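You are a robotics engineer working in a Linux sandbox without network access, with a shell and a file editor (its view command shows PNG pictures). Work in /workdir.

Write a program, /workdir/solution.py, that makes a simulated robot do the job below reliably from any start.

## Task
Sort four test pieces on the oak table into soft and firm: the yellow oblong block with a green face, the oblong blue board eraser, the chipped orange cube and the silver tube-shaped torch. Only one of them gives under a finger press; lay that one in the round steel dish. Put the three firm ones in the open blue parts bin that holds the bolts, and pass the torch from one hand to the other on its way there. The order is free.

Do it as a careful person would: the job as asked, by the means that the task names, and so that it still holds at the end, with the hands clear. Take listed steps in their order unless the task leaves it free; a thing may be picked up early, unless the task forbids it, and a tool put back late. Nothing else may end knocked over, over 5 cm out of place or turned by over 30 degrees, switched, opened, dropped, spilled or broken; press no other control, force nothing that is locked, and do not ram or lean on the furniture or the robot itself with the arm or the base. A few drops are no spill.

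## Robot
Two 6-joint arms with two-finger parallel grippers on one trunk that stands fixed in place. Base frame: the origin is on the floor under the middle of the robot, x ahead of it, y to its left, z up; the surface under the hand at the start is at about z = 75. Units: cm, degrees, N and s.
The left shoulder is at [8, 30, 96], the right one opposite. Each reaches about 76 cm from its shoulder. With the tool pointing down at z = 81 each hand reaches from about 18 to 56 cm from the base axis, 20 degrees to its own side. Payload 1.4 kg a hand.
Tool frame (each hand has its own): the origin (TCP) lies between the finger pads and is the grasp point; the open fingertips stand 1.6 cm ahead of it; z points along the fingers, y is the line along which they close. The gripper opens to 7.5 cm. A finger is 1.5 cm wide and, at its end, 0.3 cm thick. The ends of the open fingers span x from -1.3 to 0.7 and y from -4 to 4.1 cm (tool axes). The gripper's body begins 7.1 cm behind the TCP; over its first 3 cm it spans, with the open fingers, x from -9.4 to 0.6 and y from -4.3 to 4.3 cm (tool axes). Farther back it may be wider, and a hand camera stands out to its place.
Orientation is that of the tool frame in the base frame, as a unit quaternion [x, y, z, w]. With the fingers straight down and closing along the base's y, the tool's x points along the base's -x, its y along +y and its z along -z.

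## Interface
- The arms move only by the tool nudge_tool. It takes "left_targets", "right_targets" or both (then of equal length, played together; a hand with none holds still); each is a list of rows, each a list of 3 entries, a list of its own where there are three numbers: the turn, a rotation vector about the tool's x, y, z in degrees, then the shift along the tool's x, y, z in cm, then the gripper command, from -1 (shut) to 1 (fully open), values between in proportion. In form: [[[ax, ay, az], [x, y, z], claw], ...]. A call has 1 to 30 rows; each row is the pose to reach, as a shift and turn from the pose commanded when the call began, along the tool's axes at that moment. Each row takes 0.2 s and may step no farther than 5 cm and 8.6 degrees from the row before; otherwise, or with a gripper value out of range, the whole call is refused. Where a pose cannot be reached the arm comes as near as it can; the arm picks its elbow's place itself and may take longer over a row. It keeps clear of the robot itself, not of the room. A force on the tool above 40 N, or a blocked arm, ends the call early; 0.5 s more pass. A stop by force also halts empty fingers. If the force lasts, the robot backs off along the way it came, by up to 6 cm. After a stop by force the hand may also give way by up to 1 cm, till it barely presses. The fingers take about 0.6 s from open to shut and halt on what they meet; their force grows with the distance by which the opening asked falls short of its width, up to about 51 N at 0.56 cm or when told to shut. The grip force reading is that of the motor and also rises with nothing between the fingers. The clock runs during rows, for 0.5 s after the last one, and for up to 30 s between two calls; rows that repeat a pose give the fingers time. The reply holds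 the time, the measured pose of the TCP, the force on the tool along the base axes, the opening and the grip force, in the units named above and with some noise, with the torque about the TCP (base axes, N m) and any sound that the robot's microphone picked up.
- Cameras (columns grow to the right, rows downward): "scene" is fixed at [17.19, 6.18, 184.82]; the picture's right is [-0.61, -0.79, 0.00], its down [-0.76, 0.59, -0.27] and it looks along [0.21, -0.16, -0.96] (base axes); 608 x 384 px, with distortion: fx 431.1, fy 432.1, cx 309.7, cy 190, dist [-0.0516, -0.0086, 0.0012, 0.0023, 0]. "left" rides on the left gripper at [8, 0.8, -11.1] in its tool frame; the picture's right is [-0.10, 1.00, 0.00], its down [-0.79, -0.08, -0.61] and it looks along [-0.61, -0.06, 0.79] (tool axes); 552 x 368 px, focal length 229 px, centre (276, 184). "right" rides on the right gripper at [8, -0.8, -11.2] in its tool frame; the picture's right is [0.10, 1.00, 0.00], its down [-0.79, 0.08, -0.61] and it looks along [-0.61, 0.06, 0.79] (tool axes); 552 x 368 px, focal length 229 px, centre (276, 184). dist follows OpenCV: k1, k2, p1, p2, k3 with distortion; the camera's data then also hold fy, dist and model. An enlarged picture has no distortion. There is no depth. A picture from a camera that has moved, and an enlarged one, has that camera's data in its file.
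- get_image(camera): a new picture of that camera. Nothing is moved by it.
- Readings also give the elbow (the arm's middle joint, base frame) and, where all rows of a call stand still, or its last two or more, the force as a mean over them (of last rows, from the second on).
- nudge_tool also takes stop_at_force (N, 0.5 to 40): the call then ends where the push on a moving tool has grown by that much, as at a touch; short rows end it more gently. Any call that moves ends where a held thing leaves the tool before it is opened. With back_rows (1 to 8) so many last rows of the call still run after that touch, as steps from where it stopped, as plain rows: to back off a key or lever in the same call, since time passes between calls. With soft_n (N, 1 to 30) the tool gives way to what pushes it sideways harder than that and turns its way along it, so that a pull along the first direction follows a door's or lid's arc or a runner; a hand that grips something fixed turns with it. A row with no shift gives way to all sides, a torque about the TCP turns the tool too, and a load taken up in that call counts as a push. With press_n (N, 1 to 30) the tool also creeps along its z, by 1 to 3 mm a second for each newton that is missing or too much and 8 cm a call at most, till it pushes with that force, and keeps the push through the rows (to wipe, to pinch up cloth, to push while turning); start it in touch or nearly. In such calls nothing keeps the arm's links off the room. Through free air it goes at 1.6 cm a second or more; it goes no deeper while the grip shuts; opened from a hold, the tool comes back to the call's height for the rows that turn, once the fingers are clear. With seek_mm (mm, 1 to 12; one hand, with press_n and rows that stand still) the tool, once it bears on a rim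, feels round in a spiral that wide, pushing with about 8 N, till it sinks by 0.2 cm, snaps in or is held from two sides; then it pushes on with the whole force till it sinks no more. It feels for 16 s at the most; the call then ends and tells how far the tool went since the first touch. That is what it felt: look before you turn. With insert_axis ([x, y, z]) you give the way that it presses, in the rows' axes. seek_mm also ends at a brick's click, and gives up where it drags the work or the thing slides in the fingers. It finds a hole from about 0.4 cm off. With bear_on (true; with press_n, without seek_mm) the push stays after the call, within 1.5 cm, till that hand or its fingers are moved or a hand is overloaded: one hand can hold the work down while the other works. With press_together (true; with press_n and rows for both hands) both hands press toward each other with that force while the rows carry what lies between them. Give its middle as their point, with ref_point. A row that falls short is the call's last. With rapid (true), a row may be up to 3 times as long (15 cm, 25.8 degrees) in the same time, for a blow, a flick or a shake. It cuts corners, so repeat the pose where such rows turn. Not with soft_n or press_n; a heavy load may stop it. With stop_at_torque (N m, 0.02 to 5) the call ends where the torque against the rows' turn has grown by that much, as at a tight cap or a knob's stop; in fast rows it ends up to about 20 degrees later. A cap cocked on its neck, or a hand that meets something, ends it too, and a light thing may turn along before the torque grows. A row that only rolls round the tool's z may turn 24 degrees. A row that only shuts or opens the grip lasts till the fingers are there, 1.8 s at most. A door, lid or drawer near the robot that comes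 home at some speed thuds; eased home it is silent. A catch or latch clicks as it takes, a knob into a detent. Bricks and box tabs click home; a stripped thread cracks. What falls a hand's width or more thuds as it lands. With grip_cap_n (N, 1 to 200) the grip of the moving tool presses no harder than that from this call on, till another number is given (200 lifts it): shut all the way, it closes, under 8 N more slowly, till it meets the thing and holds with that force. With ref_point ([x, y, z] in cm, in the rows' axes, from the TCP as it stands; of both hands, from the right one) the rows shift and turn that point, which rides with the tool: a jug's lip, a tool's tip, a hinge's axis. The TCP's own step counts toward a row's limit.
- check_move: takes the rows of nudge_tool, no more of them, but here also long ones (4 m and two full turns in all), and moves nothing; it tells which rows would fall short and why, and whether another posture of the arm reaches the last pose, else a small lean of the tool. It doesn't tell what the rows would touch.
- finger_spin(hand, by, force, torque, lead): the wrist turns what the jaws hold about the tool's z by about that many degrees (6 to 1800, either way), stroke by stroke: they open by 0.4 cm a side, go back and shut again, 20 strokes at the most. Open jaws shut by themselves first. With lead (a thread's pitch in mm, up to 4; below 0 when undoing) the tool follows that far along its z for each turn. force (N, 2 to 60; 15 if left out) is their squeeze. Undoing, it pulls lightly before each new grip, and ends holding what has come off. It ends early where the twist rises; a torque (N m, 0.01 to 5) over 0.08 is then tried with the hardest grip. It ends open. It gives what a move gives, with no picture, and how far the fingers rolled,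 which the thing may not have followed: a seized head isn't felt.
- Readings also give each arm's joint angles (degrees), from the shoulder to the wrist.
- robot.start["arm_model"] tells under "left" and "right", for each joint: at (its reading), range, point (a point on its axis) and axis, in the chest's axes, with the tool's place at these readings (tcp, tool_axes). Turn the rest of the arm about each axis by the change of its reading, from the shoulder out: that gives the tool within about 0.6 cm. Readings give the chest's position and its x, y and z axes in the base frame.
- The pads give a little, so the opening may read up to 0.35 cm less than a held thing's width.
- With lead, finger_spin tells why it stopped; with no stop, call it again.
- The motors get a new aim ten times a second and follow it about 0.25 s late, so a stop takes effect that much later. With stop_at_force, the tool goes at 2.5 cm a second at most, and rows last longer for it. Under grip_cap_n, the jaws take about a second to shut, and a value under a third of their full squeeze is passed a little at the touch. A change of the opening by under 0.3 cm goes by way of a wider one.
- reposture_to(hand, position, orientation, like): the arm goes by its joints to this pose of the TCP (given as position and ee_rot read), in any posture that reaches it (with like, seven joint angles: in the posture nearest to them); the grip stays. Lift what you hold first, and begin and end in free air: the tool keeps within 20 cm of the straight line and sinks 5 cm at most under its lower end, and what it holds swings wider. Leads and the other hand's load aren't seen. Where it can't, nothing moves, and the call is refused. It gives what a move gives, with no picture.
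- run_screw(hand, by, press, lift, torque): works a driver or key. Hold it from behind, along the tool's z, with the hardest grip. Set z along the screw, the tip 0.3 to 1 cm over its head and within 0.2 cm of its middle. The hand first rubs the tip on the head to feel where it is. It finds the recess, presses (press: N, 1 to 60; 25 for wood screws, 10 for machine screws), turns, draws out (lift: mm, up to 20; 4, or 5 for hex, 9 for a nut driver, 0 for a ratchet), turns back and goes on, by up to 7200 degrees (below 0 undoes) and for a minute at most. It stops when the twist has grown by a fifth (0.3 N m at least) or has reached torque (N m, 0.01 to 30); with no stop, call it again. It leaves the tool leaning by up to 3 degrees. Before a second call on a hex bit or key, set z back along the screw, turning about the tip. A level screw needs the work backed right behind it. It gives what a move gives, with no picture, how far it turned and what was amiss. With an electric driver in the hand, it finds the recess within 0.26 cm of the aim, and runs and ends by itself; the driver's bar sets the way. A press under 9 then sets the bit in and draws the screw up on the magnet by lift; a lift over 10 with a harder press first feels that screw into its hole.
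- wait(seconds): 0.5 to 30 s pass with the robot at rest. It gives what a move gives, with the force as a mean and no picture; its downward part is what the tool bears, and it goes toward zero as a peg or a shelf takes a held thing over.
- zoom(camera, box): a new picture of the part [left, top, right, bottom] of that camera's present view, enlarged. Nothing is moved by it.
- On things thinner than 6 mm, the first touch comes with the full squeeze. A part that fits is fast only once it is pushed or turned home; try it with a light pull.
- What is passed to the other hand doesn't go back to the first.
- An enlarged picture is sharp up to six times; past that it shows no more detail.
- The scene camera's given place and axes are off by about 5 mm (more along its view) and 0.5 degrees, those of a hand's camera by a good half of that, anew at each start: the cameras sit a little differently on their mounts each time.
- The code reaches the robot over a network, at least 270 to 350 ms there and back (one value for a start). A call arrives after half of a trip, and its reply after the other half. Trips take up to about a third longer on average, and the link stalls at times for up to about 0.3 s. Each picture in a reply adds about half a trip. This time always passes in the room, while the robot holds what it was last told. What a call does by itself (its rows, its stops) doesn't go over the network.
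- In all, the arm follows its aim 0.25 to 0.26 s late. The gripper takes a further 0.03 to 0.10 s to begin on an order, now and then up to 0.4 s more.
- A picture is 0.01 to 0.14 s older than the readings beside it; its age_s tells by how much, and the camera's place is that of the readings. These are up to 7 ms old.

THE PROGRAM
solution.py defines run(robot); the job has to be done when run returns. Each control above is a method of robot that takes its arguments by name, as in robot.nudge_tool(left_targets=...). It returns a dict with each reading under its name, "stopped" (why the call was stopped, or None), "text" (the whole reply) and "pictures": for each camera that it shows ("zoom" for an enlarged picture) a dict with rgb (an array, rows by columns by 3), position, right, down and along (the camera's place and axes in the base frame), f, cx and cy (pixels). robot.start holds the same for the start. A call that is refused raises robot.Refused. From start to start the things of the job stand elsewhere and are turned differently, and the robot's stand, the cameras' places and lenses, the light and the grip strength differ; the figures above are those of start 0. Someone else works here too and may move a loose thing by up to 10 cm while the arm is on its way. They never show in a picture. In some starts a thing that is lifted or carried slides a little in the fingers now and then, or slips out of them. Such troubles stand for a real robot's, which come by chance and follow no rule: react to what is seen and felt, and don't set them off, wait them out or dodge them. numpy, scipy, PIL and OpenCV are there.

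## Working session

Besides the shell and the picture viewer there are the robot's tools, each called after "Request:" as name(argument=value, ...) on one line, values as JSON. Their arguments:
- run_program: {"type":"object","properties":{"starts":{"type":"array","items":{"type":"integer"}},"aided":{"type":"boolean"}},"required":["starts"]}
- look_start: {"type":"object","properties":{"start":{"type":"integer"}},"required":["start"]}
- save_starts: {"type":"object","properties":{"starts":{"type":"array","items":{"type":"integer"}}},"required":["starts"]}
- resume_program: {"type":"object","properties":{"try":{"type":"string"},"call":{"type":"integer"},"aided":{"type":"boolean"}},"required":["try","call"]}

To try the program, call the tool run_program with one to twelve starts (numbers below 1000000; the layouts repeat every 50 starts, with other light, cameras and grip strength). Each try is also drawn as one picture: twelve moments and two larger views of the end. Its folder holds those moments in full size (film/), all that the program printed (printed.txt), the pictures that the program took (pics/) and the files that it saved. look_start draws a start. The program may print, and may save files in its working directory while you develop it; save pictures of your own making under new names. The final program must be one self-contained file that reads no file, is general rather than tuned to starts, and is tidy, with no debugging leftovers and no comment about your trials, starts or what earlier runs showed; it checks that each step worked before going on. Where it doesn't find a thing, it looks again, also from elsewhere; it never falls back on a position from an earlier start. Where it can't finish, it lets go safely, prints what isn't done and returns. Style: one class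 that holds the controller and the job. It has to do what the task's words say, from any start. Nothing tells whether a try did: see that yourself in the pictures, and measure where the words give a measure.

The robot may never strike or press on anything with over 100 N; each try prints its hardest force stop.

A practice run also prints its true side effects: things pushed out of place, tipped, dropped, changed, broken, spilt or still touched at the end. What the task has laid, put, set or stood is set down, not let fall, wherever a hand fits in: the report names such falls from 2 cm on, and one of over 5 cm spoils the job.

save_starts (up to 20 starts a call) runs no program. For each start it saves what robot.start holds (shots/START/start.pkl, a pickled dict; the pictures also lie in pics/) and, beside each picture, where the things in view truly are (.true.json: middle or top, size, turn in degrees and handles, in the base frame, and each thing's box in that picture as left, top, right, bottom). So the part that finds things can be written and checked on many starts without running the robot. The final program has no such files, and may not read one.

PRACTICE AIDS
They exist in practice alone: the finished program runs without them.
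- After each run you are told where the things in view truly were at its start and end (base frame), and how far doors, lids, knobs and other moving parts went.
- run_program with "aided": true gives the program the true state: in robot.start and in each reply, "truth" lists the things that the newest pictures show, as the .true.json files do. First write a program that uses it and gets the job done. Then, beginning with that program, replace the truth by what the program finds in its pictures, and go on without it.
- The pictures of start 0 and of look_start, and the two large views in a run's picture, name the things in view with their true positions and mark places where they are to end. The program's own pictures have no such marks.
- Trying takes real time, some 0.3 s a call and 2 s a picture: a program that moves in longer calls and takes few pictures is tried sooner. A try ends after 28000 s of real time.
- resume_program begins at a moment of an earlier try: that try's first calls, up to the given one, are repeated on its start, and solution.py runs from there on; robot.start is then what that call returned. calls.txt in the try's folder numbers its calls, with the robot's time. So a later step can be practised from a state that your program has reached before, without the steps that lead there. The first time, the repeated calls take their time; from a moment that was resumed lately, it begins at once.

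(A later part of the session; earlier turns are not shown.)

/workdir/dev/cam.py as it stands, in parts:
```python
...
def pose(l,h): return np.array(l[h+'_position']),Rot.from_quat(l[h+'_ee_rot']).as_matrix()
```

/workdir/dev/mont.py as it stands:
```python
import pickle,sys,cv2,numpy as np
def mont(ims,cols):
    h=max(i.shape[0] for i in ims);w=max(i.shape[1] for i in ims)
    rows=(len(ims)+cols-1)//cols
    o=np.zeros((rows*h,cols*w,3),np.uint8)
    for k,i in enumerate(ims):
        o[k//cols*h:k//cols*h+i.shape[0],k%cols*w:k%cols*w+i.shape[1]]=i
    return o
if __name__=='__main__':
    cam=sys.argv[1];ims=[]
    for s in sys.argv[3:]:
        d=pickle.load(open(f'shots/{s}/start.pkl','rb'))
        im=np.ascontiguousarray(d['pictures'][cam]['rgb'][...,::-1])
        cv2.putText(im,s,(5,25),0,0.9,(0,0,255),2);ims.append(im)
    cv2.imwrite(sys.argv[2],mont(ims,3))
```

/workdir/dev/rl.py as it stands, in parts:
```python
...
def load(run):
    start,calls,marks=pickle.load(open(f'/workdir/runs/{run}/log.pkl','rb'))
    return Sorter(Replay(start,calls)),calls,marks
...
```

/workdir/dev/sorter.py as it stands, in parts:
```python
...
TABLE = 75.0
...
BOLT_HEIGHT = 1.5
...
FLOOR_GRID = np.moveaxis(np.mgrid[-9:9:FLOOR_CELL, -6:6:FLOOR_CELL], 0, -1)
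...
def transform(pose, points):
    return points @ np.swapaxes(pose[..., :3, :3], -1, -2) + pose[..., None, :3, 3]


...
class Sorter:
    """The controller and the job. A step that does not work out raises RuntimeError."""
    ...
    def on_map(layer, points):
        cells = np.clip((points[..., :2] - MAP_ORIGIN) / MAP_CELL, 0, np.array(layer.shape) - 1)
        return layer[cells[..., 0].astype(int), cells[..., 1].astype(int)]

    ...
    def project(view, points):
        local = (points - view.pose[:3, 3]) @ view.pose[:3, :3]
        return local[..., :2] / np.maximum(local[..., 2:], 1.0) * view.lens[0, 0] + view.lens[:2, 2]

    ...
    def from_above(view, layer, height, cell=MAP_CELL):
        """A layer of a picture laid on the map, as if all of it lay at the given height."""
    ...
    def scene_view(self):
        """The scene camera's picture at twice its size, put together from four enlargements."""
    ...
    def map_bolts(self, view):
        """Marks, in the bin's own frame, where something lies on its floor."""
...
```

```bash
cd /workdir; grep -n "pick\|lay \|hand_over\|PRINT" runs/013_start53/log.txt | cut -c1-120;  dev/L 013_start53 135 175 | grep -v "dish\|sponge"; dev/L 013_start53 195 | grep -v "dish\|sponge\|glide"
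```

```text
14:  7   10.0  pick right sponge [1.3 0.  0.8]
33: 21   39.5  lay right dish
67: 48   83.0  pick right cube [0.  0.  0.7]
86: 65  120.0  lay right bin
112: 86  157.9  plan_relay torch 7.9 left [1.  0.  0.2] [ 0.34  0.   -0.94]
113: 86  157.9  pick left torch [1.  0.  0.2]
117: 89  173.4  PRINT Trying again: the torch is not where it was.
128: 97  183.8  plan_relay torch 7.9 left [1.  0.  0.2] [ 0.34  0.   -0.94]
129: 97  183.8  pick left torch [1.  0.  0.2]
148:115  222.5  hand_over left
170:138  272.6  lay right bin
203:167  324.8  PRINT Trying again: right hand out of reach, approached as far as the arm can.
217:177  338.1  pick left eraser [0.  0.  0.7]
236:193  373.0  lay left bin
274:222  414.3  PRINT Not sorted: torch.
135 271.2 travel l [17.42 54.46 99.01] miss [0. -0.2 -0.2 0.3 0.4 0.1] lag [0. 0. 0.] n 1 Fz -1.8
137 272.6 look r [1.52 -0.19 -0.92 -1.44 2.91 -1.55] [101 106] [6, 3]
138 272.6 fit torch [0. 0. -0.17 -0. -0.6 0.] [0.26, 0.77]
138 272.6 lay right bin
139 280.6 INHAND r [-2.76 -1.12 1.85] [-3.69 -0. 2.52] 2.89
139 280.6 travel r [50.86 5.48 88.18] miss [-0.6 -0.4 1.5 -1. 2.1 0.2] lag [0. 0.2 2.] n 1 Fz -0.7 [53.3, 4.1, 89.0] 4.0 167
141 281.9 look r [0.43 -1.32 -1.1 -3.32 2.76 0.13] [93 94] [6, 3]
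142 281.9 fit torch [-0.2 -0. 0.12 0. 3.8 -0.] [0.48, 0.79]
142 281.9 fit bin [-0.06 0.06 -0.13 0. 0. 0.] [0.88]
143 285.6 INHAND r [-3.66 -0.15 2.56] [-3.58 -0. 2.32] 2.89
144 287.0 settle r [50.86 5.48 88.18] miss [0. 0.1 -0.1 -0.3 0.2 -0.1] lag [0.8 0.8 1.] n 2 Fz -3.3 [55.1, 5.6, 87.6] 2.0 169
145 289.1 glide r [50.86 5.48 83.68] miss [0.1 0.2 0.6 0. -0.1 -0.1] lag [0.8 0.8 1.] n 1 Fz -0.6 [55.2, 5.7, 83.7] 2.0 169
147 290.4 look r [0.35 -1.58 -1.01 -3.55 3.08 0.08] [99 102] [6, 3]
148 290.4 fit torch [0.2 0. -0.64 -0. 4.4 0.] [0.38, 0.77]
148 290.4 fit bin [-0.19 -0.19 0.12 0. 0. 0.] [0.8]
149 296.4 travel r [50.82 5.5 88.08] miss [0. 0.3 0. -0.1 0.3 0.4] lag [0.8 0.8 1.] n 1 Fz 1.0 [55.2, 6.0, 87.9] 0.0 165
151 297.7 look r [0.43 -1.53 -1.1 -3.87 3.2 -0.04] [89 90] [6, 3]
152 297.7 fit torch [-0.07 0. -0.26 -0. 1.8 0.] [0.31, 0.79]
152 297.7 fit bin [-0.19 -0.25 0.19 0. 0. 0.] [0.89]
152 297.7 settle r [50.82 5.5 88.08] miss [0.1 0.3 -0.1 -0.4 0.5 0.3] lag [0.8 0.8 1.] n 0 Fz -0.1 [55.2, 6.0, 87.9] 0.0 165
153 301.5 glide r [50.82 5.5 83.58] miss [0. 0.3 0.4 0. 0.3 0.1] lag [0.8 0.8 1.] n 1 Fz 1.2 [55.2, 6.0, 83.9] 0.0 165
155 302.9 look r [0.42 -1.57 -1.2 -3.67 3.06 0.27] [75 75] [6, 3]
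156 302.9 fit torch [0.04 -0. -0.01 -0. 0.6 0.] [0.36, 0.8]
156 302.9 fit bin [-0.19 -0.31 0.12 0. 0. 0.] [0.77]
157 306.1 settle r [50.82 5.5 83.58] miss [0. 0.1 -0.1 0. 0.1 0.4] lag [0.8 0.6 0.7] n 1 Fz 0.5 [55.1, 5.9, 83.5] 0.0 165
158 307.8 glide r [50.82 5.5 82.08] miss [-0.2 0.1 -0.1 -0. 0.1 0.5] lag [0.8 0.6 0.7] n 1 Fz -0.6 [55.0, 5.8, 82.0] 0.0 165
159 309.4 glide r [50.82 5.5 80.68] miss [0.1 0. -0.1 -0.1 -0.4 -0.2] lag [0.9 0.5 0.8] n 1 Fz 0.4 [55.2, 5.8, 80.7] -1.0 165
160 311.3 glide r [50.82 5.5 79.68] miss [-0. -0.2 -0.2 -0.3 0. -0.3] lag [0.9 0.5 0.8] n 1 Fz 0.2 [55.0, 5.7, 79.5] -1.0 165
161 313.1 glide r [50.82 5.5 78.78] miss [0.1 0. 0.2 0.3 -0.3 -0.1] lag [0.9 0.6 0.8] n 1 Fz 0.7 [55.2, 5.9, 79.0] -1.0 165
162 315.0 glide r [50.82 5.5 77.98] miss [0.3 0.3 0.8 1. -1. -0.1] lag [0.8 0.6 0.8] n 1 Fz 2.0 [55.4, 6.1, 78.9] -1.0 165
163 316.8 glide r [50.82 5.5 77.18] miss [0.4 0.3 1.6 1.1 -1. -0.] lag [0.6 0.4 0.8] n 1 Fz 2.1 [55.5, 6.2, 78.9] -1.0 165
164 318.7 glide r [50.82 5.5 76.38] miss [0.3 0.4 1.8 1.2 -0.9 0.1] lag [0.4 0.2 0.8] n 1 Fz 2.9 [55.4, 6.3, 78.4] -1.0 165
165 320.6 glide r [50.82 5.5 75.58] miss [0.4 0.6 2.3 1.4 -1.2 0.] lag [0.2 -0. 0.8] n 1 Fz 2.9 [55.6, 6.5, 78.1] -1.0 165
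166 322.4 glide r [50.82 5.5 74.78] miss [0.5 0.6 3. 1.3 -1.6 0.1] lag [-0.1 -0.4 0.8] n 1 Fz 3.4 [55.6, 6.5, 78.0] -1.0 165
166 322.4 lower r [50.82 5.5 79.08] miss [0.5 0.6 -1.3 1.3 -1.6 0.1] lag [-0.1 -0.4 0.8] n 9 Fz 3.4 [55.6, 6.5, 78.0] -1.0 165
167 324.8 EXTRA [('right hand out of reach, approached as far as the arm can', "row 1 (row 1: the arm can't take that pose from this posture; short by 0.0 cm and 3.0 degr
167 324.8 PRINT Trying again: right hand out of reach, approached as far as the arm can.
167 324.8 recover
171 338.1 travel r [17.42 -54.48 99.01] miss [0.2 -0.3 -0.1 -0.2 0.1 0.1] lag [0. 0. 0.] n 1 Fz 1.4
171 338.1 survey
175 338.1 bin [55.19 3.13 79.5] -1 14.0 0.81 [54.9, 3.2, 79.5] -91.0 0
175 338.1 eraser [35.5 14. 76.5] 46 5.0 0.68 [35.3, 14.0, 76.5] -135.0 0
175 338.1 torch [67.81 34.3 76.94] -87 4.4 0.6 [55.7, 6.7, 77.0] 4.0 135
175 338.1 cube [47.12 2.81 76.8] 7 3.0 0.73 bin [47.1, 2.9, 76.8] 94.0 90
196 380.9 look l [-0.38 0.85 -0.17 5.6 1.72 -6.11] [29 29] [6, 6]
197 380.9 fit eraser [0.2 0. -0.15 0. -0.6 0.] [0.71, 0.63]
197 380.9 fit bin [-0.32 0.55 0.31 0. 0. 0.] [0.88]
198 384.0 INHAND l [-0.2 -0.72 1.27] [-0.19 0. 0.88] 4.88
198 384.0 settle l [55.7 3.12 87.74] miss [-0.2 0. -0.3 0.1 -0.3 -0.3] lag [0.1 0.1 -0.3] n 1 Fz -1.2 [56.2, 2.5, 86.6] 178.0 3
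201 387.4 look l [-0.38 0.85 -0.17 5.6 1.72 -6.11] 0 [6, 6]
202 387.4 fit eraser [-0.1 0. -0.22 -0. -2.5 -0.] [0.66, 0.5]
202 387.4 fit bin [-0.39 0.55 0.37 0. 0. 0.] [0.87]
203 390.5 INHAND l [-0.06 -0.04 0.71] [0.02 0. 0.99] 4.88
205 393.3 settle l [55.7 3.12 83.24] miss [-0.1 0. -0.2 -0.1 0.4 0.1] lag [0.4 -0. 1.1] n 3 Fz -3.2 [55.9, 3.2, 82.4] 179.0 2
210 402.5 lower l [55.7 3.12 78.74] miss [0.3 -0.3 0.3 -0.5 -0.9 -0.3] lag [-0.1 0.3 -0.2] n 5 Fz 3.8 [56.4, 2.9, 78.7] 178.0 4
211 405.1 open_to l 5.9 5.88 0.1 [55.92 3.02 78.25] [56.5, 3.0, 78.2] 179.0 9
212 408.4 survey
213 414.3 travel l [17.42 54.46 99.01] miss [0.1 0.3 -0.2 0.2 0.4 -0.2] lag [0. 0. 0.] n 1 Fz 2.0
217 414.3 bin [55.25 3.19 79.5] -1 14.0 0.68 [54.9, 3.3, 79.5] -91.0 0
217 414.3 eraser [56.5 2.81 76.8] -4 5.0 0.87 bin [56.5, 2.9, 78.2] 178.0 9
217 414.3 torch [67.81 34.69 76.94] -88 4.4 0.62 [55.5, 7.8, 76.9] -2.0 143
217 414.3 cube [47.12 2.87 76.8] -83 3.0 0.71 bin [47.1, 2.9, 76.8] 94.0 90
218 414.3 fit torch [0.75 -0.03 -0.04 -0. 0. -0.] [0.36]
218 414.3 plan_carry torch inf
219 414.3 fit torch [-0. 0. 0. 0.03 -0. 0.6] [0.36]
219 414.3 plan_carry torch inf
220 414.3 fit torch [0.06 -0. -0. -0.03 -0. -0.6] [0.36]
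220 414.3 plan_carry torch inf
221 414.3 fit torch [1.68 -0.13 -0.09 -0.03 -0. -0.6] [0.36]
221 414.3 plan_carry torch inf
222 414.3 fit torch [1.56 -0.11 -0.08 -0.06 -0. -1.2] [0.35]
222 414.3 plan_carry torch inf
222 414.3 PRINT Not sorted: torch.
222 414.3 real 920
```

```bash
cd /workdir; python - <<'E'
import pickle,numpy as np
for d,rng in(('013_start53',range(164,170)),('012_start3',range(97,102))):
  st,calls,marks=pickle.load(open(f'runs/{d}/log.pkl','rb'))
  for i,(n,k,o) in enumerate(calls,1):
    if any('out of reach' in key for key in o):
      for j in range(i-2,i+2):
        n,k,o=calls[j-1]
        kk={a:(len(b),np.round(b[-1][0],3),np.round(b[-1][1],3),b[-1][2]) if 'targets' in a else b for a,b in k.items()}
        print(j,n,kk)
        if 'right_position' in o:print('    ',o['time_s'],o['right_position'],o['right_ee_rot'],o['right_joint angles'],o['right_ft_force'],o['stopped'])
        print('    ',[(a,b) for a,b in o.items() if not a.startswith(('left_','right_','chest')) and a not in('text','truth','pictures')])
print(st['arm_model']['right']['range'])
E
```

```text
165 nudge_tool {'right_targets': (5, array([ 0.678,  0.486, -0.264]), array([ 0.597, -0.517,  0.355]), -1.0)}
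     320.6 [50.84, 7.64, 79.09] [0.056, 0.918, 0.174, 0.353] [40.9, 51.4, 0.0, 85.7, -2.0, 103.0, 42.4] [-3.2, -3.0, 2.9] None
     [('stopped', None), ('time_s', 320.6), ("right joints allow a turn about the tool's z of", [70.0, -160.0])]
166 nudge_tool {'right_targets': (5, array([ 0.805,  0.704, -0.341]), array([ 0.625, -0.583,  0.307]), -1.0)}
     322.4 [50.94, 7.67, 79.02] [0.055, 0.917, 0.173, 0.356] [40.9, 51.6, 0.0, 85.7, -2.5, 103.3, 42.3] [-1.6, -1.2, 3.4] None
     [('stopped', None), ('time_s', 322.4), ("right joints allow a turn about the tool's z of", [70.0, -160.0])]
167 nudge_tool {'right_targets': (5, array([-0.,  0.,  0.]), array([ 0., -0.,  0.]), 0.040000000000000036)}
     324.8 [50.98, 7.92, 79.26] [0.054, 0.915, 0.178, 0.358] [41.0, 51.5, 0.0, 85.6, -2.9, 103.1, 42.3] [0.7, 1.2, 1.3] None
     [('stopped', None), ('time_s', 324.8), ('right hand out of reach, approached as far as the arm can', "row 1 (row 1: the arm can't take that pose from this posture; short by 0.0 cm and 3.0 degrees)"), ("right joints allow a turn about the tool's z of", [70.0, -160.0])]
168 wait {'seconds': 2}
     327.7 [50.98, 7.91, 79.26] [0.054, 0.915, 0.178, 0.358] [41.0, 51.5, 0.0, 85.7, -2.9, 103.1, 42.3] [0.8, 0.3, 0.3] None
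     [('stopped', None), ('time_s', 327.7)]
97 nudge_tool {'right_targets': (5, array([-0.292,  0.289,  0.185]), array([0.602, 0.167, 0.511]), -1.0)}
     167.4 [49.87, 4.3, 79.31] [0.659, -0.647, -0.244, -0.295] [31.0, 54.0, 0.0, 75.5, 20.0, 55.1, -50.2] [-1.4, -1.0, 4.7] None
     [('stopped', None), ('time_s', 167.4), ("right joints allow a turn about the tool's z of", [170.0, -60.0]), ('stops so far', '2, the hardest at 40 N')]
98 nudge_tool {'right_targets': (5, array([-0.331,  0.738,  0.365]), array([0.669, 0.221, 0.439]), -1.0)}
     169.2 [49.89, 4.43, 79.25] [0.659, -0.646, -0.249, -0.296] [31.0, 54.3, 0.0, 75.2, 20.0, 54.4, -50.2] [0.3, -0.3, 6.3] None
     [('stopped', None), ('time_s', 169.2), ("right joints allow a turn about the tool's z of", [170.0, -60.0]), ('stops so far', '2, the hardest at 40 N')]
99 nudge_tool {'right_targets': (5, array([ 0., -0., -0.]), array([0., 0., 0.]), 0.040000000000000036)}
     171.3 [49.91, 4.4, 79.49] [0.658, -0.645, -0.251, -0.296] [30.9, 54.2, 0.0, 75.1, 20.3, 54.2, -50.2] [0.7, 0.0, 0.9] None
     [('stopped', None), ('time_s', 171.3), ('right hand out of reach, approached as far as the arm can', "row 1 (row 1: the arm can't take that pose from this posture; short by 0.0 cm and 3.0 degrees)"), ("right joints allow a turn about the tool's z of", [170.0, -60.0]), ('stops so far', '2, the hardest at 40 N')]
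100 wait {'seconds': 2}
     174.1 [49.9, 4.4, 79.48] [0.658, -0.645, -0.251, -0.296] [30.9, 54.2, 0.0, 75.1, 20.3, 54.2, -50.2] [0.0, 0.8, 1.4] None
     [('stopped', None), ('time_s', 174.1), ('stops so far', '2, the hardest at 40 N')]
[[-148.0, 173.0], [-88.0, 118.0], [0.0, 0.0], [2.0, 175.0], [-88.0, 88.0], [2.0, 178.0], [-118.0, 118.0]]
```

View /workdir/runs/013_start53/film.png

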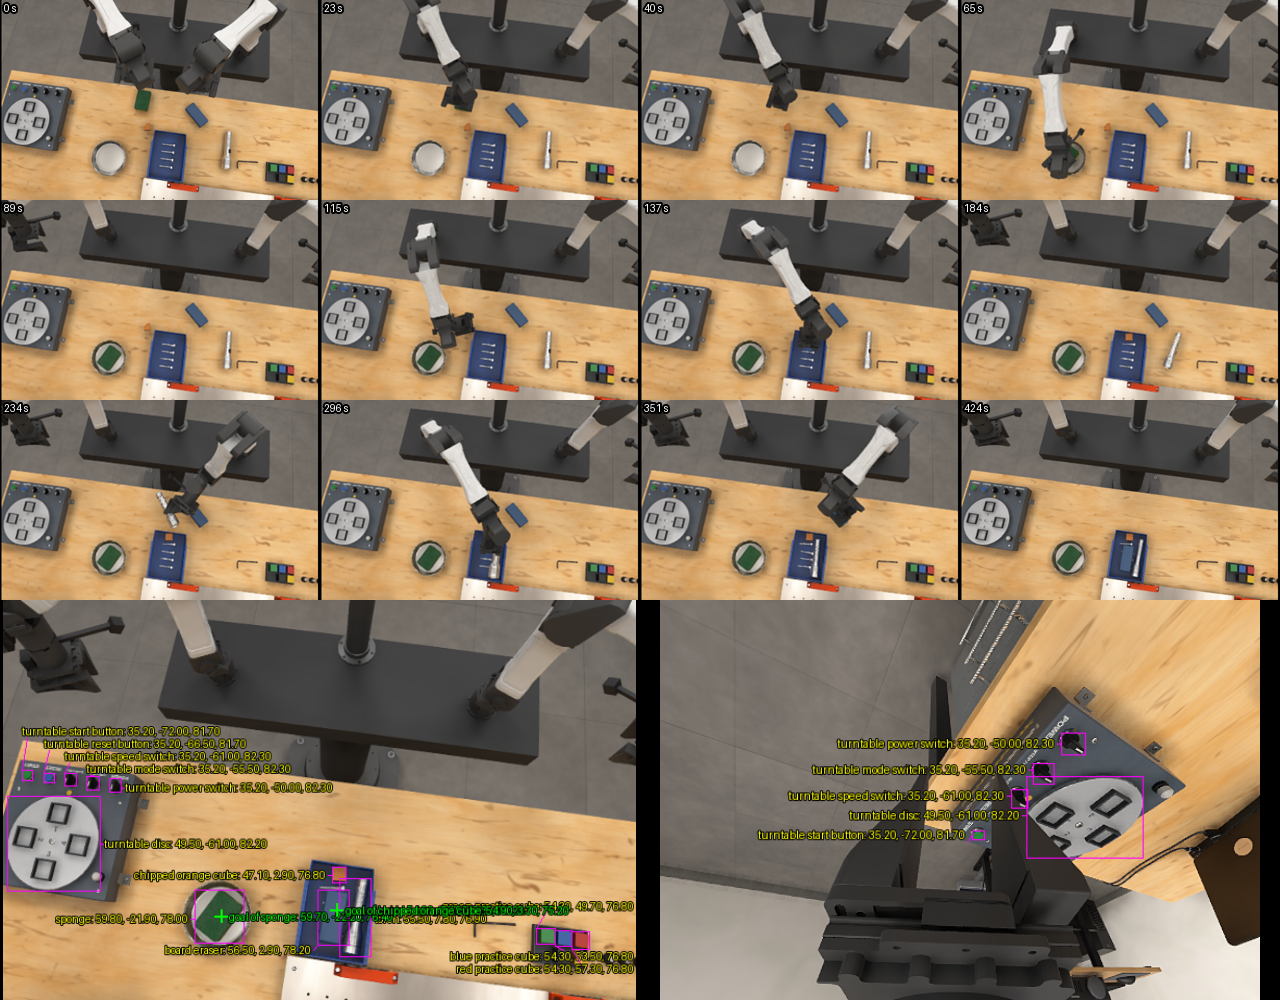

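```bash
cd /workdir; cat dev/rl.py; cat > dev/t_bolts.py <<'E'
import sys;sys.path.insert(0,'dev')
import pickle,glob,os,numpy as np,cv2
from sorter import *
tiles=[]
for d in sorted(sum((glob.glob('runs/'+p) for p in sys.argv[1:]),[])):
    st,calls,marks=pickle.load(open(d+'/log.pkl','rb'))
    z=iter([o for n,k,o in calls if n=='zoom'])
    S=Sorter(Record(start=st,zoom=lambda **k:next(z)));del calls
    S.scene=v=S.scene_view();S.things['bin']=marks[0]['things']['bin'];S.map_bolts(v)
    floor=transform(S.things["bin"].pose,np.insert(FLOOR_GRID,2,0,-1))
    im=np.stack([S.on_map(S.from_above(v,v.rgb[...,c],TABLE+BOLT_HEIGHT),floor) for c in range(3)],-1).clip(0,255).astype(np.uint8)
    m=S.on_map(S.from_above(v,~v.colours['bin'],TABLE+BOLT_HEIGHT),floor)>.5
    im=np.ascontiguousarray(im);cv2.drawContours(im,cv2.findContours(np.uint8(m),cv2.RETR_LIST,cv2.CHAIN_APPROX_NONE)[0],-1,(255,0,0),1)
    cv2.drawContours(im,cv2.findContours(S.bolts,cv2.RETR_LIST,cv2.CHAIN_APPROX_NONE)[0],-1,(0,255,0),1)
    cv2.putText(im,d.split('start')[1],(2,12),0,.45,(255,255,0),1);tiles.append(im)
while len(tiles)%8:tiles.append(0*tiles[0])
M=np.vstack([np.hstack(tiles[i:i+8]) for i in range(0,len(tiles),8)])
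cv2.imwrite('view/bolts.png',cv2.resize(M,None,fx=1.5,fy=1.5)[...,::-1])
E
python dev/t_bolts.py '012*' '013*' '010*'
```

```text
import sys,pickle
sys.path.insert(0,'/workdir/dev')
import numpy as np,cv2,sorter
from sorter import *
np.set_printoptions(precision=2,suppress=True,linewidth=200)
class Replay:
    def __init__(s,start,calls,i=0):s.start=start;s.calls=calls;s.i=i
    def __getattr__(s,n):
        def f(**k):
            while s.calls[s.i][0]!=n:s.i+=1
            s.i+=1;return s.calls[s.i-1][2]
        return f
def load(run):
    start,calls,marks=pickle.load(open(f'/workdir/runs/{run}/log.pkl','rb'))
    return Sorter(Replay(start,calls)),calls,marks
def u8(v):return np.uint8(np.clip(v.rgb-8,0,255))
def draw(S,view,things,im=None):
    im=u8(view) if im is None else im
    for t in things:
        for p in S.parts(t):
            cv2.polylines(im,[cv2.convexHull(np.int32(S.project(view,transform(t.pose,p))*16))],True,(255,0,255),1,shift=4)
    return im
COL=dict(oak=(90,70,50),dark=(0,0,0),dish=(128,128,128),torch=(255,255,255),sponge=(0,220,0),cube=(255,120,0),eraser=(0,220,255),bin=(0,0,255))
def masks(view):
    im=np.full(view.valid.shape+(3,),(120,0,60),np.uint8)
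    for k,c in COL.items():
        if k in view.colours:im[view.colours[k]]=c
    im[~view.valid]//=3
    return im
def save(n,im):cv2.imwrite(f'/workdir/view/{n}.png',im[...,::-1])
from mont import mont
def handview(S,calls,m):
    n,k,o=calls[m['call']-1]
    if n!='get_image':return None
    v=S.make_view(o['pictures'][m['arm']]);v.pose=m['pose'];v.valid=np.unpackbits(m['valid']).reshape(v.valid.shape)>0
    v.truth={t['name'].split()[-1]:t for t in o.get('truth') or [] if 'centre' in t and 'practice' not in t['name']}
    return v
def mthings(m):
    T=dict(m['things'])
    if m['piece']:T[m['piece'].name]=Record(name=m['piece'].name,size=m['piece'].size,pose=m['tool']@np.linalg.inv(m['grip']))
    return T
def hands(run,name,sel=None,cols=4,sc=0.7,mask=True):
    S,calls,marks=load(run);ims=[]
    for m in marks:
        if sel and m['call'] not in sel:continue
        v=handview(S,calls,m)
        if v is None:continue
        T=[t for t in mthings(m).values() if ((t.pose[:3,3]-v.pose[:3,3])@v.pose[:3,2])>3]
        a=draw(S,v,T);cv2.putText(a,str(m['call']),(5,25),0,0.9,(255,0,0),2);ims.append(a)
        if mask:ims.append(draw(S,v,T,masks(v)))
    save(name,cv2.resize(mont(ims,cols),None,fx=sc,fy=sc,interpolation=cv2.INTER_AREA))
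```

View /workdir/view/bolts.png

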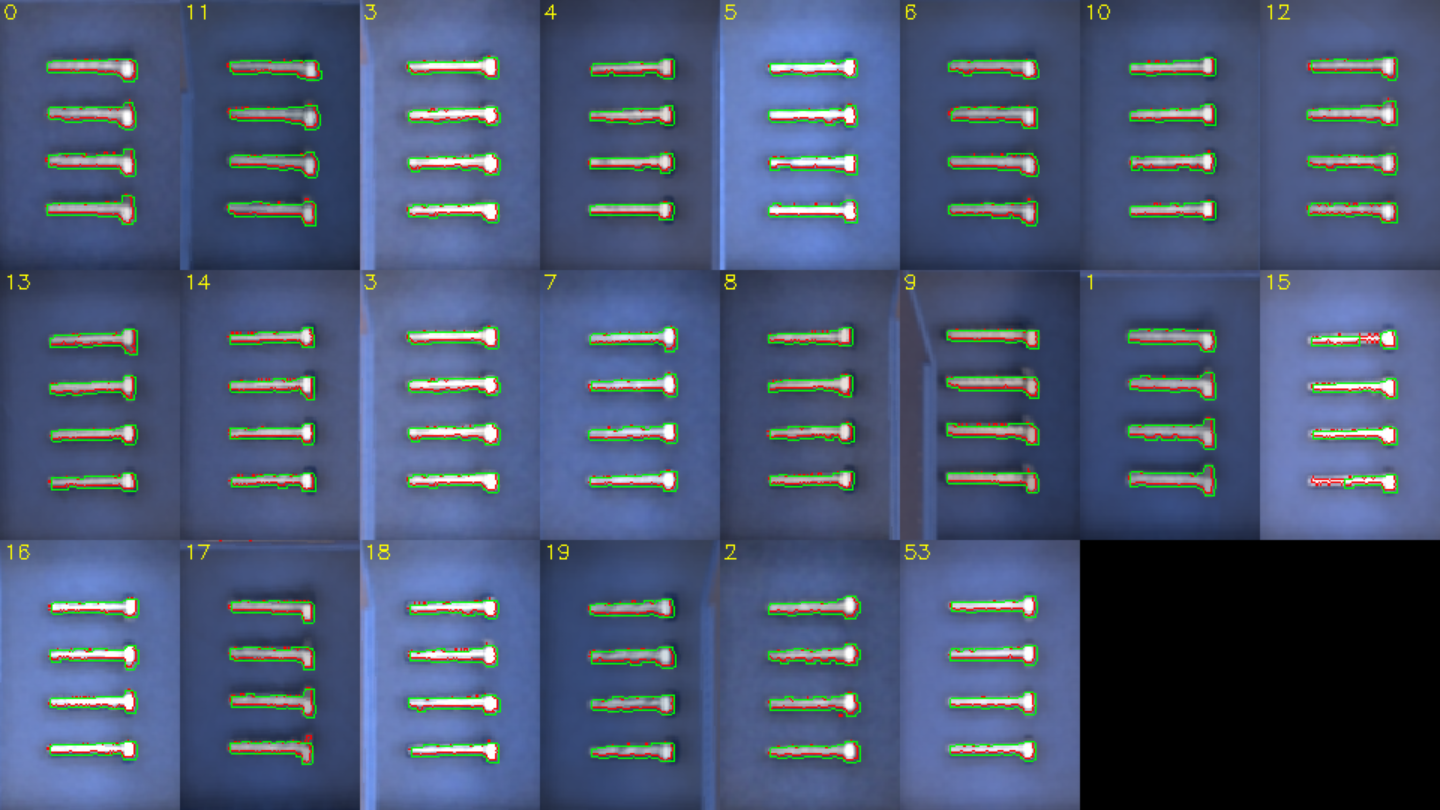

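```bash
cd /workdir; grep -n "pick\|lay \|hand_over\|PRINT" runs/013_start17/log.txt | cut -c1-120;  dev/L 013_start17 130 160 | grep -v "dish\|sponge"; dev/L 013_start17 178 | grep -v "dish\|sponge\|fit\|look"
```

```text
14:  7    8.6  pick right sponge [0.  0.  0.8]
33: 22   40.7  lay right dish
63: 46   80.8  pick left cube [0.  0.  0.7]
67: 49   96.2  PRINT Trying again: the cube is not where it was.
79: 57  108.7  pick right cube [0.  0.  0.7]
98: 73  142.6  lay right bin
124: 94  179.0  plan_relay torch 9.1 left [1.  0.  0.2] [ 0.17  0.   -0.98]
125: 94  179.0  pick left torch [1.  0.  0.2]
144:111  219.7  hand_over left
166:133  269.0  lay right bin
198:161  319.9  pick left eraser [0.  0.  0.7]
217:177  355.1  lay left bin
243:198  394.6  PRINT All four pieces are sorted.
130 267.6 travel l [17.41 54.47 99.01] miss [0.1 0. -0.4 -0.5 0.5 0.3] lag [0. 0. 0.] n 1 Fz -1.4
132 269.0 look r [-1.5 -0.18 0.63 0.79 -1.47 0.14] [105 121] [4, 5]
133 269.0 fit torch [0.48 0. 0. -0. 0. -0.] [0.26, 0.74]
133 269.0 lay right bin
134 277.5 INHAND r [-2.41 1.25 2.98] [-2.88 -0. 2.55] 2.91
134 277.5 travel r [51.11 5.74 88.49] miss [-0.7 -0.4 1.4 -1.2 2.4 -0.1] lag [-0.1 0.2 2.] n 1 Fz -0.2 [54.6, 6.2, 89.1] -4.0 122
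136 279.0 look r [-1.28 0.87 0.4 2.39 -1.74 -0.54] [105 117] [4, 5]
137 279.0 fit torch [-0.14 -0. -0.03 0. 0. -0.] [0.59, 0.49]
137 279.0 fit bin [0.26 -0.13 -0.32 0. 0. 0.] [0.91]
138 282.7 INHAND r [-2.33 0.42 2.45] [-2.75 -0. 2.48] 2.91
141 287.2 settle r [51.11 5.74 88.49] miss [0. -0.1 -0.3 -0.2 0. 0.1] lag [1.2 0.5 2.8] n 4 Fz -5.7 [54.9, 5.7, 87.8] -3.0 123
142 289.6 glide r [51.11 5.74 83.99] miss [0.2 0.2 2. 1.1 -1.6 -0.] lag [1.2 0.5 2.8] n 1 Fz -0.9 [55.2, 5.9, 85.7] -3.0 121
144 290.9 look r [-1.29 1.01 0.36 2.71 -1.8 0.29] [120 120] [4, 5]
145 290.9 fit torch [-0.17 0. 0.07 0. 0.6 -0.] [0.64, 0.49]
145 290.9 fit bin [0.63 -0.13 -0.38 0. 0. 0.] [0.87]
146 294.6 settle r [51.11 5.74 83.99] miss [-0. -0.1 0.3 0.1 -0.3 0.2] lag [1. 0.4 1.3] n 1 Fz -1.5 [55.0, 5.5, 84.0] -3.0 123
147 296.3 glide r [51.11 5.74 82.49] miss [0.1 0. 0.7 0.3 -0.4 0.1] lag [1. 0.4 1.3] n 1 Fz -0.1 [55.1, 5.6, 82.9] -3.0 122
148 298.3 glide r [51.11 5.74 81.09] miss [0. -0. 0.2 0.3 -0.3 0.2] lag [1. 0.4 0.9] n 1 Fz -1.1 [55.0, 5.5, 80.9] -3.0 123
149 300.2 glide r [51.11 5.74 80.09] miss [-0.1 -0.1 0. -0.2 0.2 0.1] lag [1. 0.4 0.8] n 1 Fz -0.7 [54.9, 5.4, 79.8] -3.0 123
150 302.1 glide r [51.11 5.74 79.19] miss [0.2 0.1 0.3 0.2 -0.2 0.1] lag [1. 0.5 0.8] n 1 Fz 1.7 [55.2, 5.6, 79.3] -3.0 123
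151 304.0 glide r [51.11 5.74 78.39] miss [0.5 0.3 0.9 0.8 -1.4 -0.3] lag [0.9 0.4 0.8] n 1 Fz 1.5 [55.6, 5.7, 79.1] -4.0 122
152 305.9 glide r [51.11 5.74 77.59] miss [0.8 0.4 1.5 1.4 -2.2 -0.4] lag [0.6 0.2 0.8] n 1 Fz 1.5 [55.8, 5.9, 79.0] -4.0 121
153 307.8 glide r [51.11 5.74 76.79] miss [0.8 0.4 2.3 1.3 -2.1 -0.4] lag [0.2 -0. 0.8] n 1 Fz 1.6 [56.0, 5.9, 79.0] -4.0 121
153 307.8 lower r [51.11 5.74 79.49] miss [0.8 0.4 -0.4 1.3 -2.1 -0.4] lag [0.2 -0. 0.8] n 7 Fz 1.6 [56.0, 5.9, 79.0] -4.0 121
154 310.4 open_to r 3.9 3.9 0.1 [51.57 5.91 78.42] [55.3, 5.1, 78.6] -23.0 67
155 313.8 survey
156 319.9 travel r [17.41 -54.47 99.01] miss [0.2 -0.2 -0.1 -0.3 -0.1 0.2] lag [0. 0. 0.] n 1 Fz 2.1
160 319.9 bin [54.24 3.56 79.5] 0 14.0 0.79 [55.0, 3.0, 79.5] -90.0 0
160 319.9 eraser [36.62 5.44 76.5] -87 5.0 0.77 [37.2, 5.1, 76.5] -88.0 0
160 319.9 torch [55.87 4.19 77.24] -20 4.4 0.46 bin [55.3, 5.0, 78.6] -22.0 67
160 319.9 cube [46.19 2.75 76.8] -2 3.0 0.4 bin [46.9, 2.4, 76.8] 86.0 90
178 362.4 travel l [52.91 2.56 91.12] miss [0.1 -0.4 1.1 -0.9 -0.7 -0.6] lag [0.4 -0.2 0.5] n 1 Fz 1.0 [54.3, 1.3, 91.2] -2.0 4
182 367.8 settle l [52.91 2.56 91.12] miss [0.1 0.1 -0.1 -0.3 -0.1 -0.2] lag [0.3 0.1 -0.4] n 1 Fz -3.8 [54.4, 1.8, 90.4] 0.0 2
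183 369.9 glide l [52.91 2.56 86.62] miss [0. 0.1 -0.4 0.1 0.6 -0.3] lag [0.3 0.1 -0.4] n 1 Fz 0.7 [54.2, 2.0, 85.5] 0.0 1
186 371.2 settle l [52.91 2.56 86.62] miss [-0. 0.1 -0.4 0.5 0.5 0.4] lag [0.3 0.1 -0.4] n 0 Fz 0.3 [54.2, 2.0, 85.5] 0.0 1
187 375.1 glide l [52.91 2.56 85.12] miss [0.1 0.1 -0.3 0.3 0.2 0.5] lag [0.3 0.1 -0.4] n 1 Fz 1.3 [54.2, 2.0, 84.1] 0.0 1
188 376.8 glide l [52.91 2.56 83.72] miss [0.1 0. 0.1 0. -0.2 0.2] lag [0.2 0. -0.2] n 1 Fz 0.8 [54.3, 1.9, 83.1] 0.0 2
189 378.7 glide l [52.91 2.56 82.72] miss [0.1 0. 0.4 -0.1 -0.4 0.2] lag [0.1 0. -0.2] n 1 Fz 0.5 [54.3, 1.9, 82.3] 0.0 2
190 380.6 glide l [52.91 2.56 81.82] miss [0.3 -0.1 0.9 -0.3 -1. 0.2] lag [0.1 -0. -0.2] n 1 Fz 2.6 [54.5, 1.8, 82.0] 0.0 3
191 382.6 glide l [52.91 2.56 81.02] miss [0.4 -0.1 1.6 -0.6 -1.1 0.2] lag [-0.1 0.1 -0.2] n 1 Fz 4.0 [54.6, 1.8, 82.0] 0.0 3
191 382.6 lower l [52.91 2.56 82.12] miss [0.4 -0.1 0.5 -0.6 -1.1 0.2] lag [-0.1 0.1 -0.2] n 5 Fz 4.0 [54.6, 1.8, 82.0] 0.0 3
192 385.8 open_to l 5.9 5.91 0.1 [53.33 2.38 82.67] [54.8, -0.5, 78.9] -10.0 69
193 388.6 survey
194 394.6 travel l [17.41 54.47 99.01] miss [0.1 0.3 -0.1 0.2 0.4 0.2] lag [0. 0. 0.] n 1 Fz 1.7
198 394.6 bin [54.24 3.56 79.5] 0 14.0 0.65 [55.0, 3.0, 79.5] -90.0 0
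198 394.6 eraser [54.87 -1.5 76.8] -12 5.0 0.42 bin [54.6, -1.8, 78.3] 0.0 100
198 394.6 torch [56. 4.19 77.24] -20 4.4 0.51 bin [55.5, 5.0, 78.6] -22.0 67
198 394.6 cube [46.19 2.75 76.8] -3 3.0 0.4 bin [47.0, 2.4, 76.8] 86.0 90
198 394.6 PRINT All four pieces are sorted.
198 394.6 real 883
```

```bash
cd /workdir; cat > dev/t_end.py <<'E'
import sys;sys.path.insert(0,'dev')
import pickle,glob,os,numpy as np,cv2
from sorter import *
tiles=[]
for d in sorted(sum((glob.glob('runs/'+p) for p in sys.argv[1:]),[])):
    st,calls,marks=pickle.load(open(d+'/log.pkl','rb'))
    zs=[(k,o) for n,k,o in calls if n=='zoom'];i=max(j for j,(k,o) in enumerate(zs) if k['box'][:2]==[0,0] and k['box'][2]>300)
    z=iter([o for k,o in zs[i:]])
    S=Sorter(Record(start=st,zoom=lambda **k:next(z)));del calls
    v=S.scene_view();c=S.project(v,marks[-1]['things']['bin'].pose[:3,3])
    im=cv2.getRectSubPix(np.uint8(np.clip(v.rgb-8,0,255)),(240,240),tuple(c))
    cv2.putText(im,d.split('start')[1],(2,14),0,.55,(255,0,0),2);tiles.append(im)
while len(tiles)%4:tiles.append(0*tiles[0])
M=np.vstack([np.hstack(tiles[i:i+4]) for i in range(0,len(tiles),4)])
cv2.imwrite('view/end.png',cv2.resize(M,None,fx=1.25,fy=1.25)[...,::-1])
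E
python dev/t_end.py '013*'
```

```text
(no output)
```

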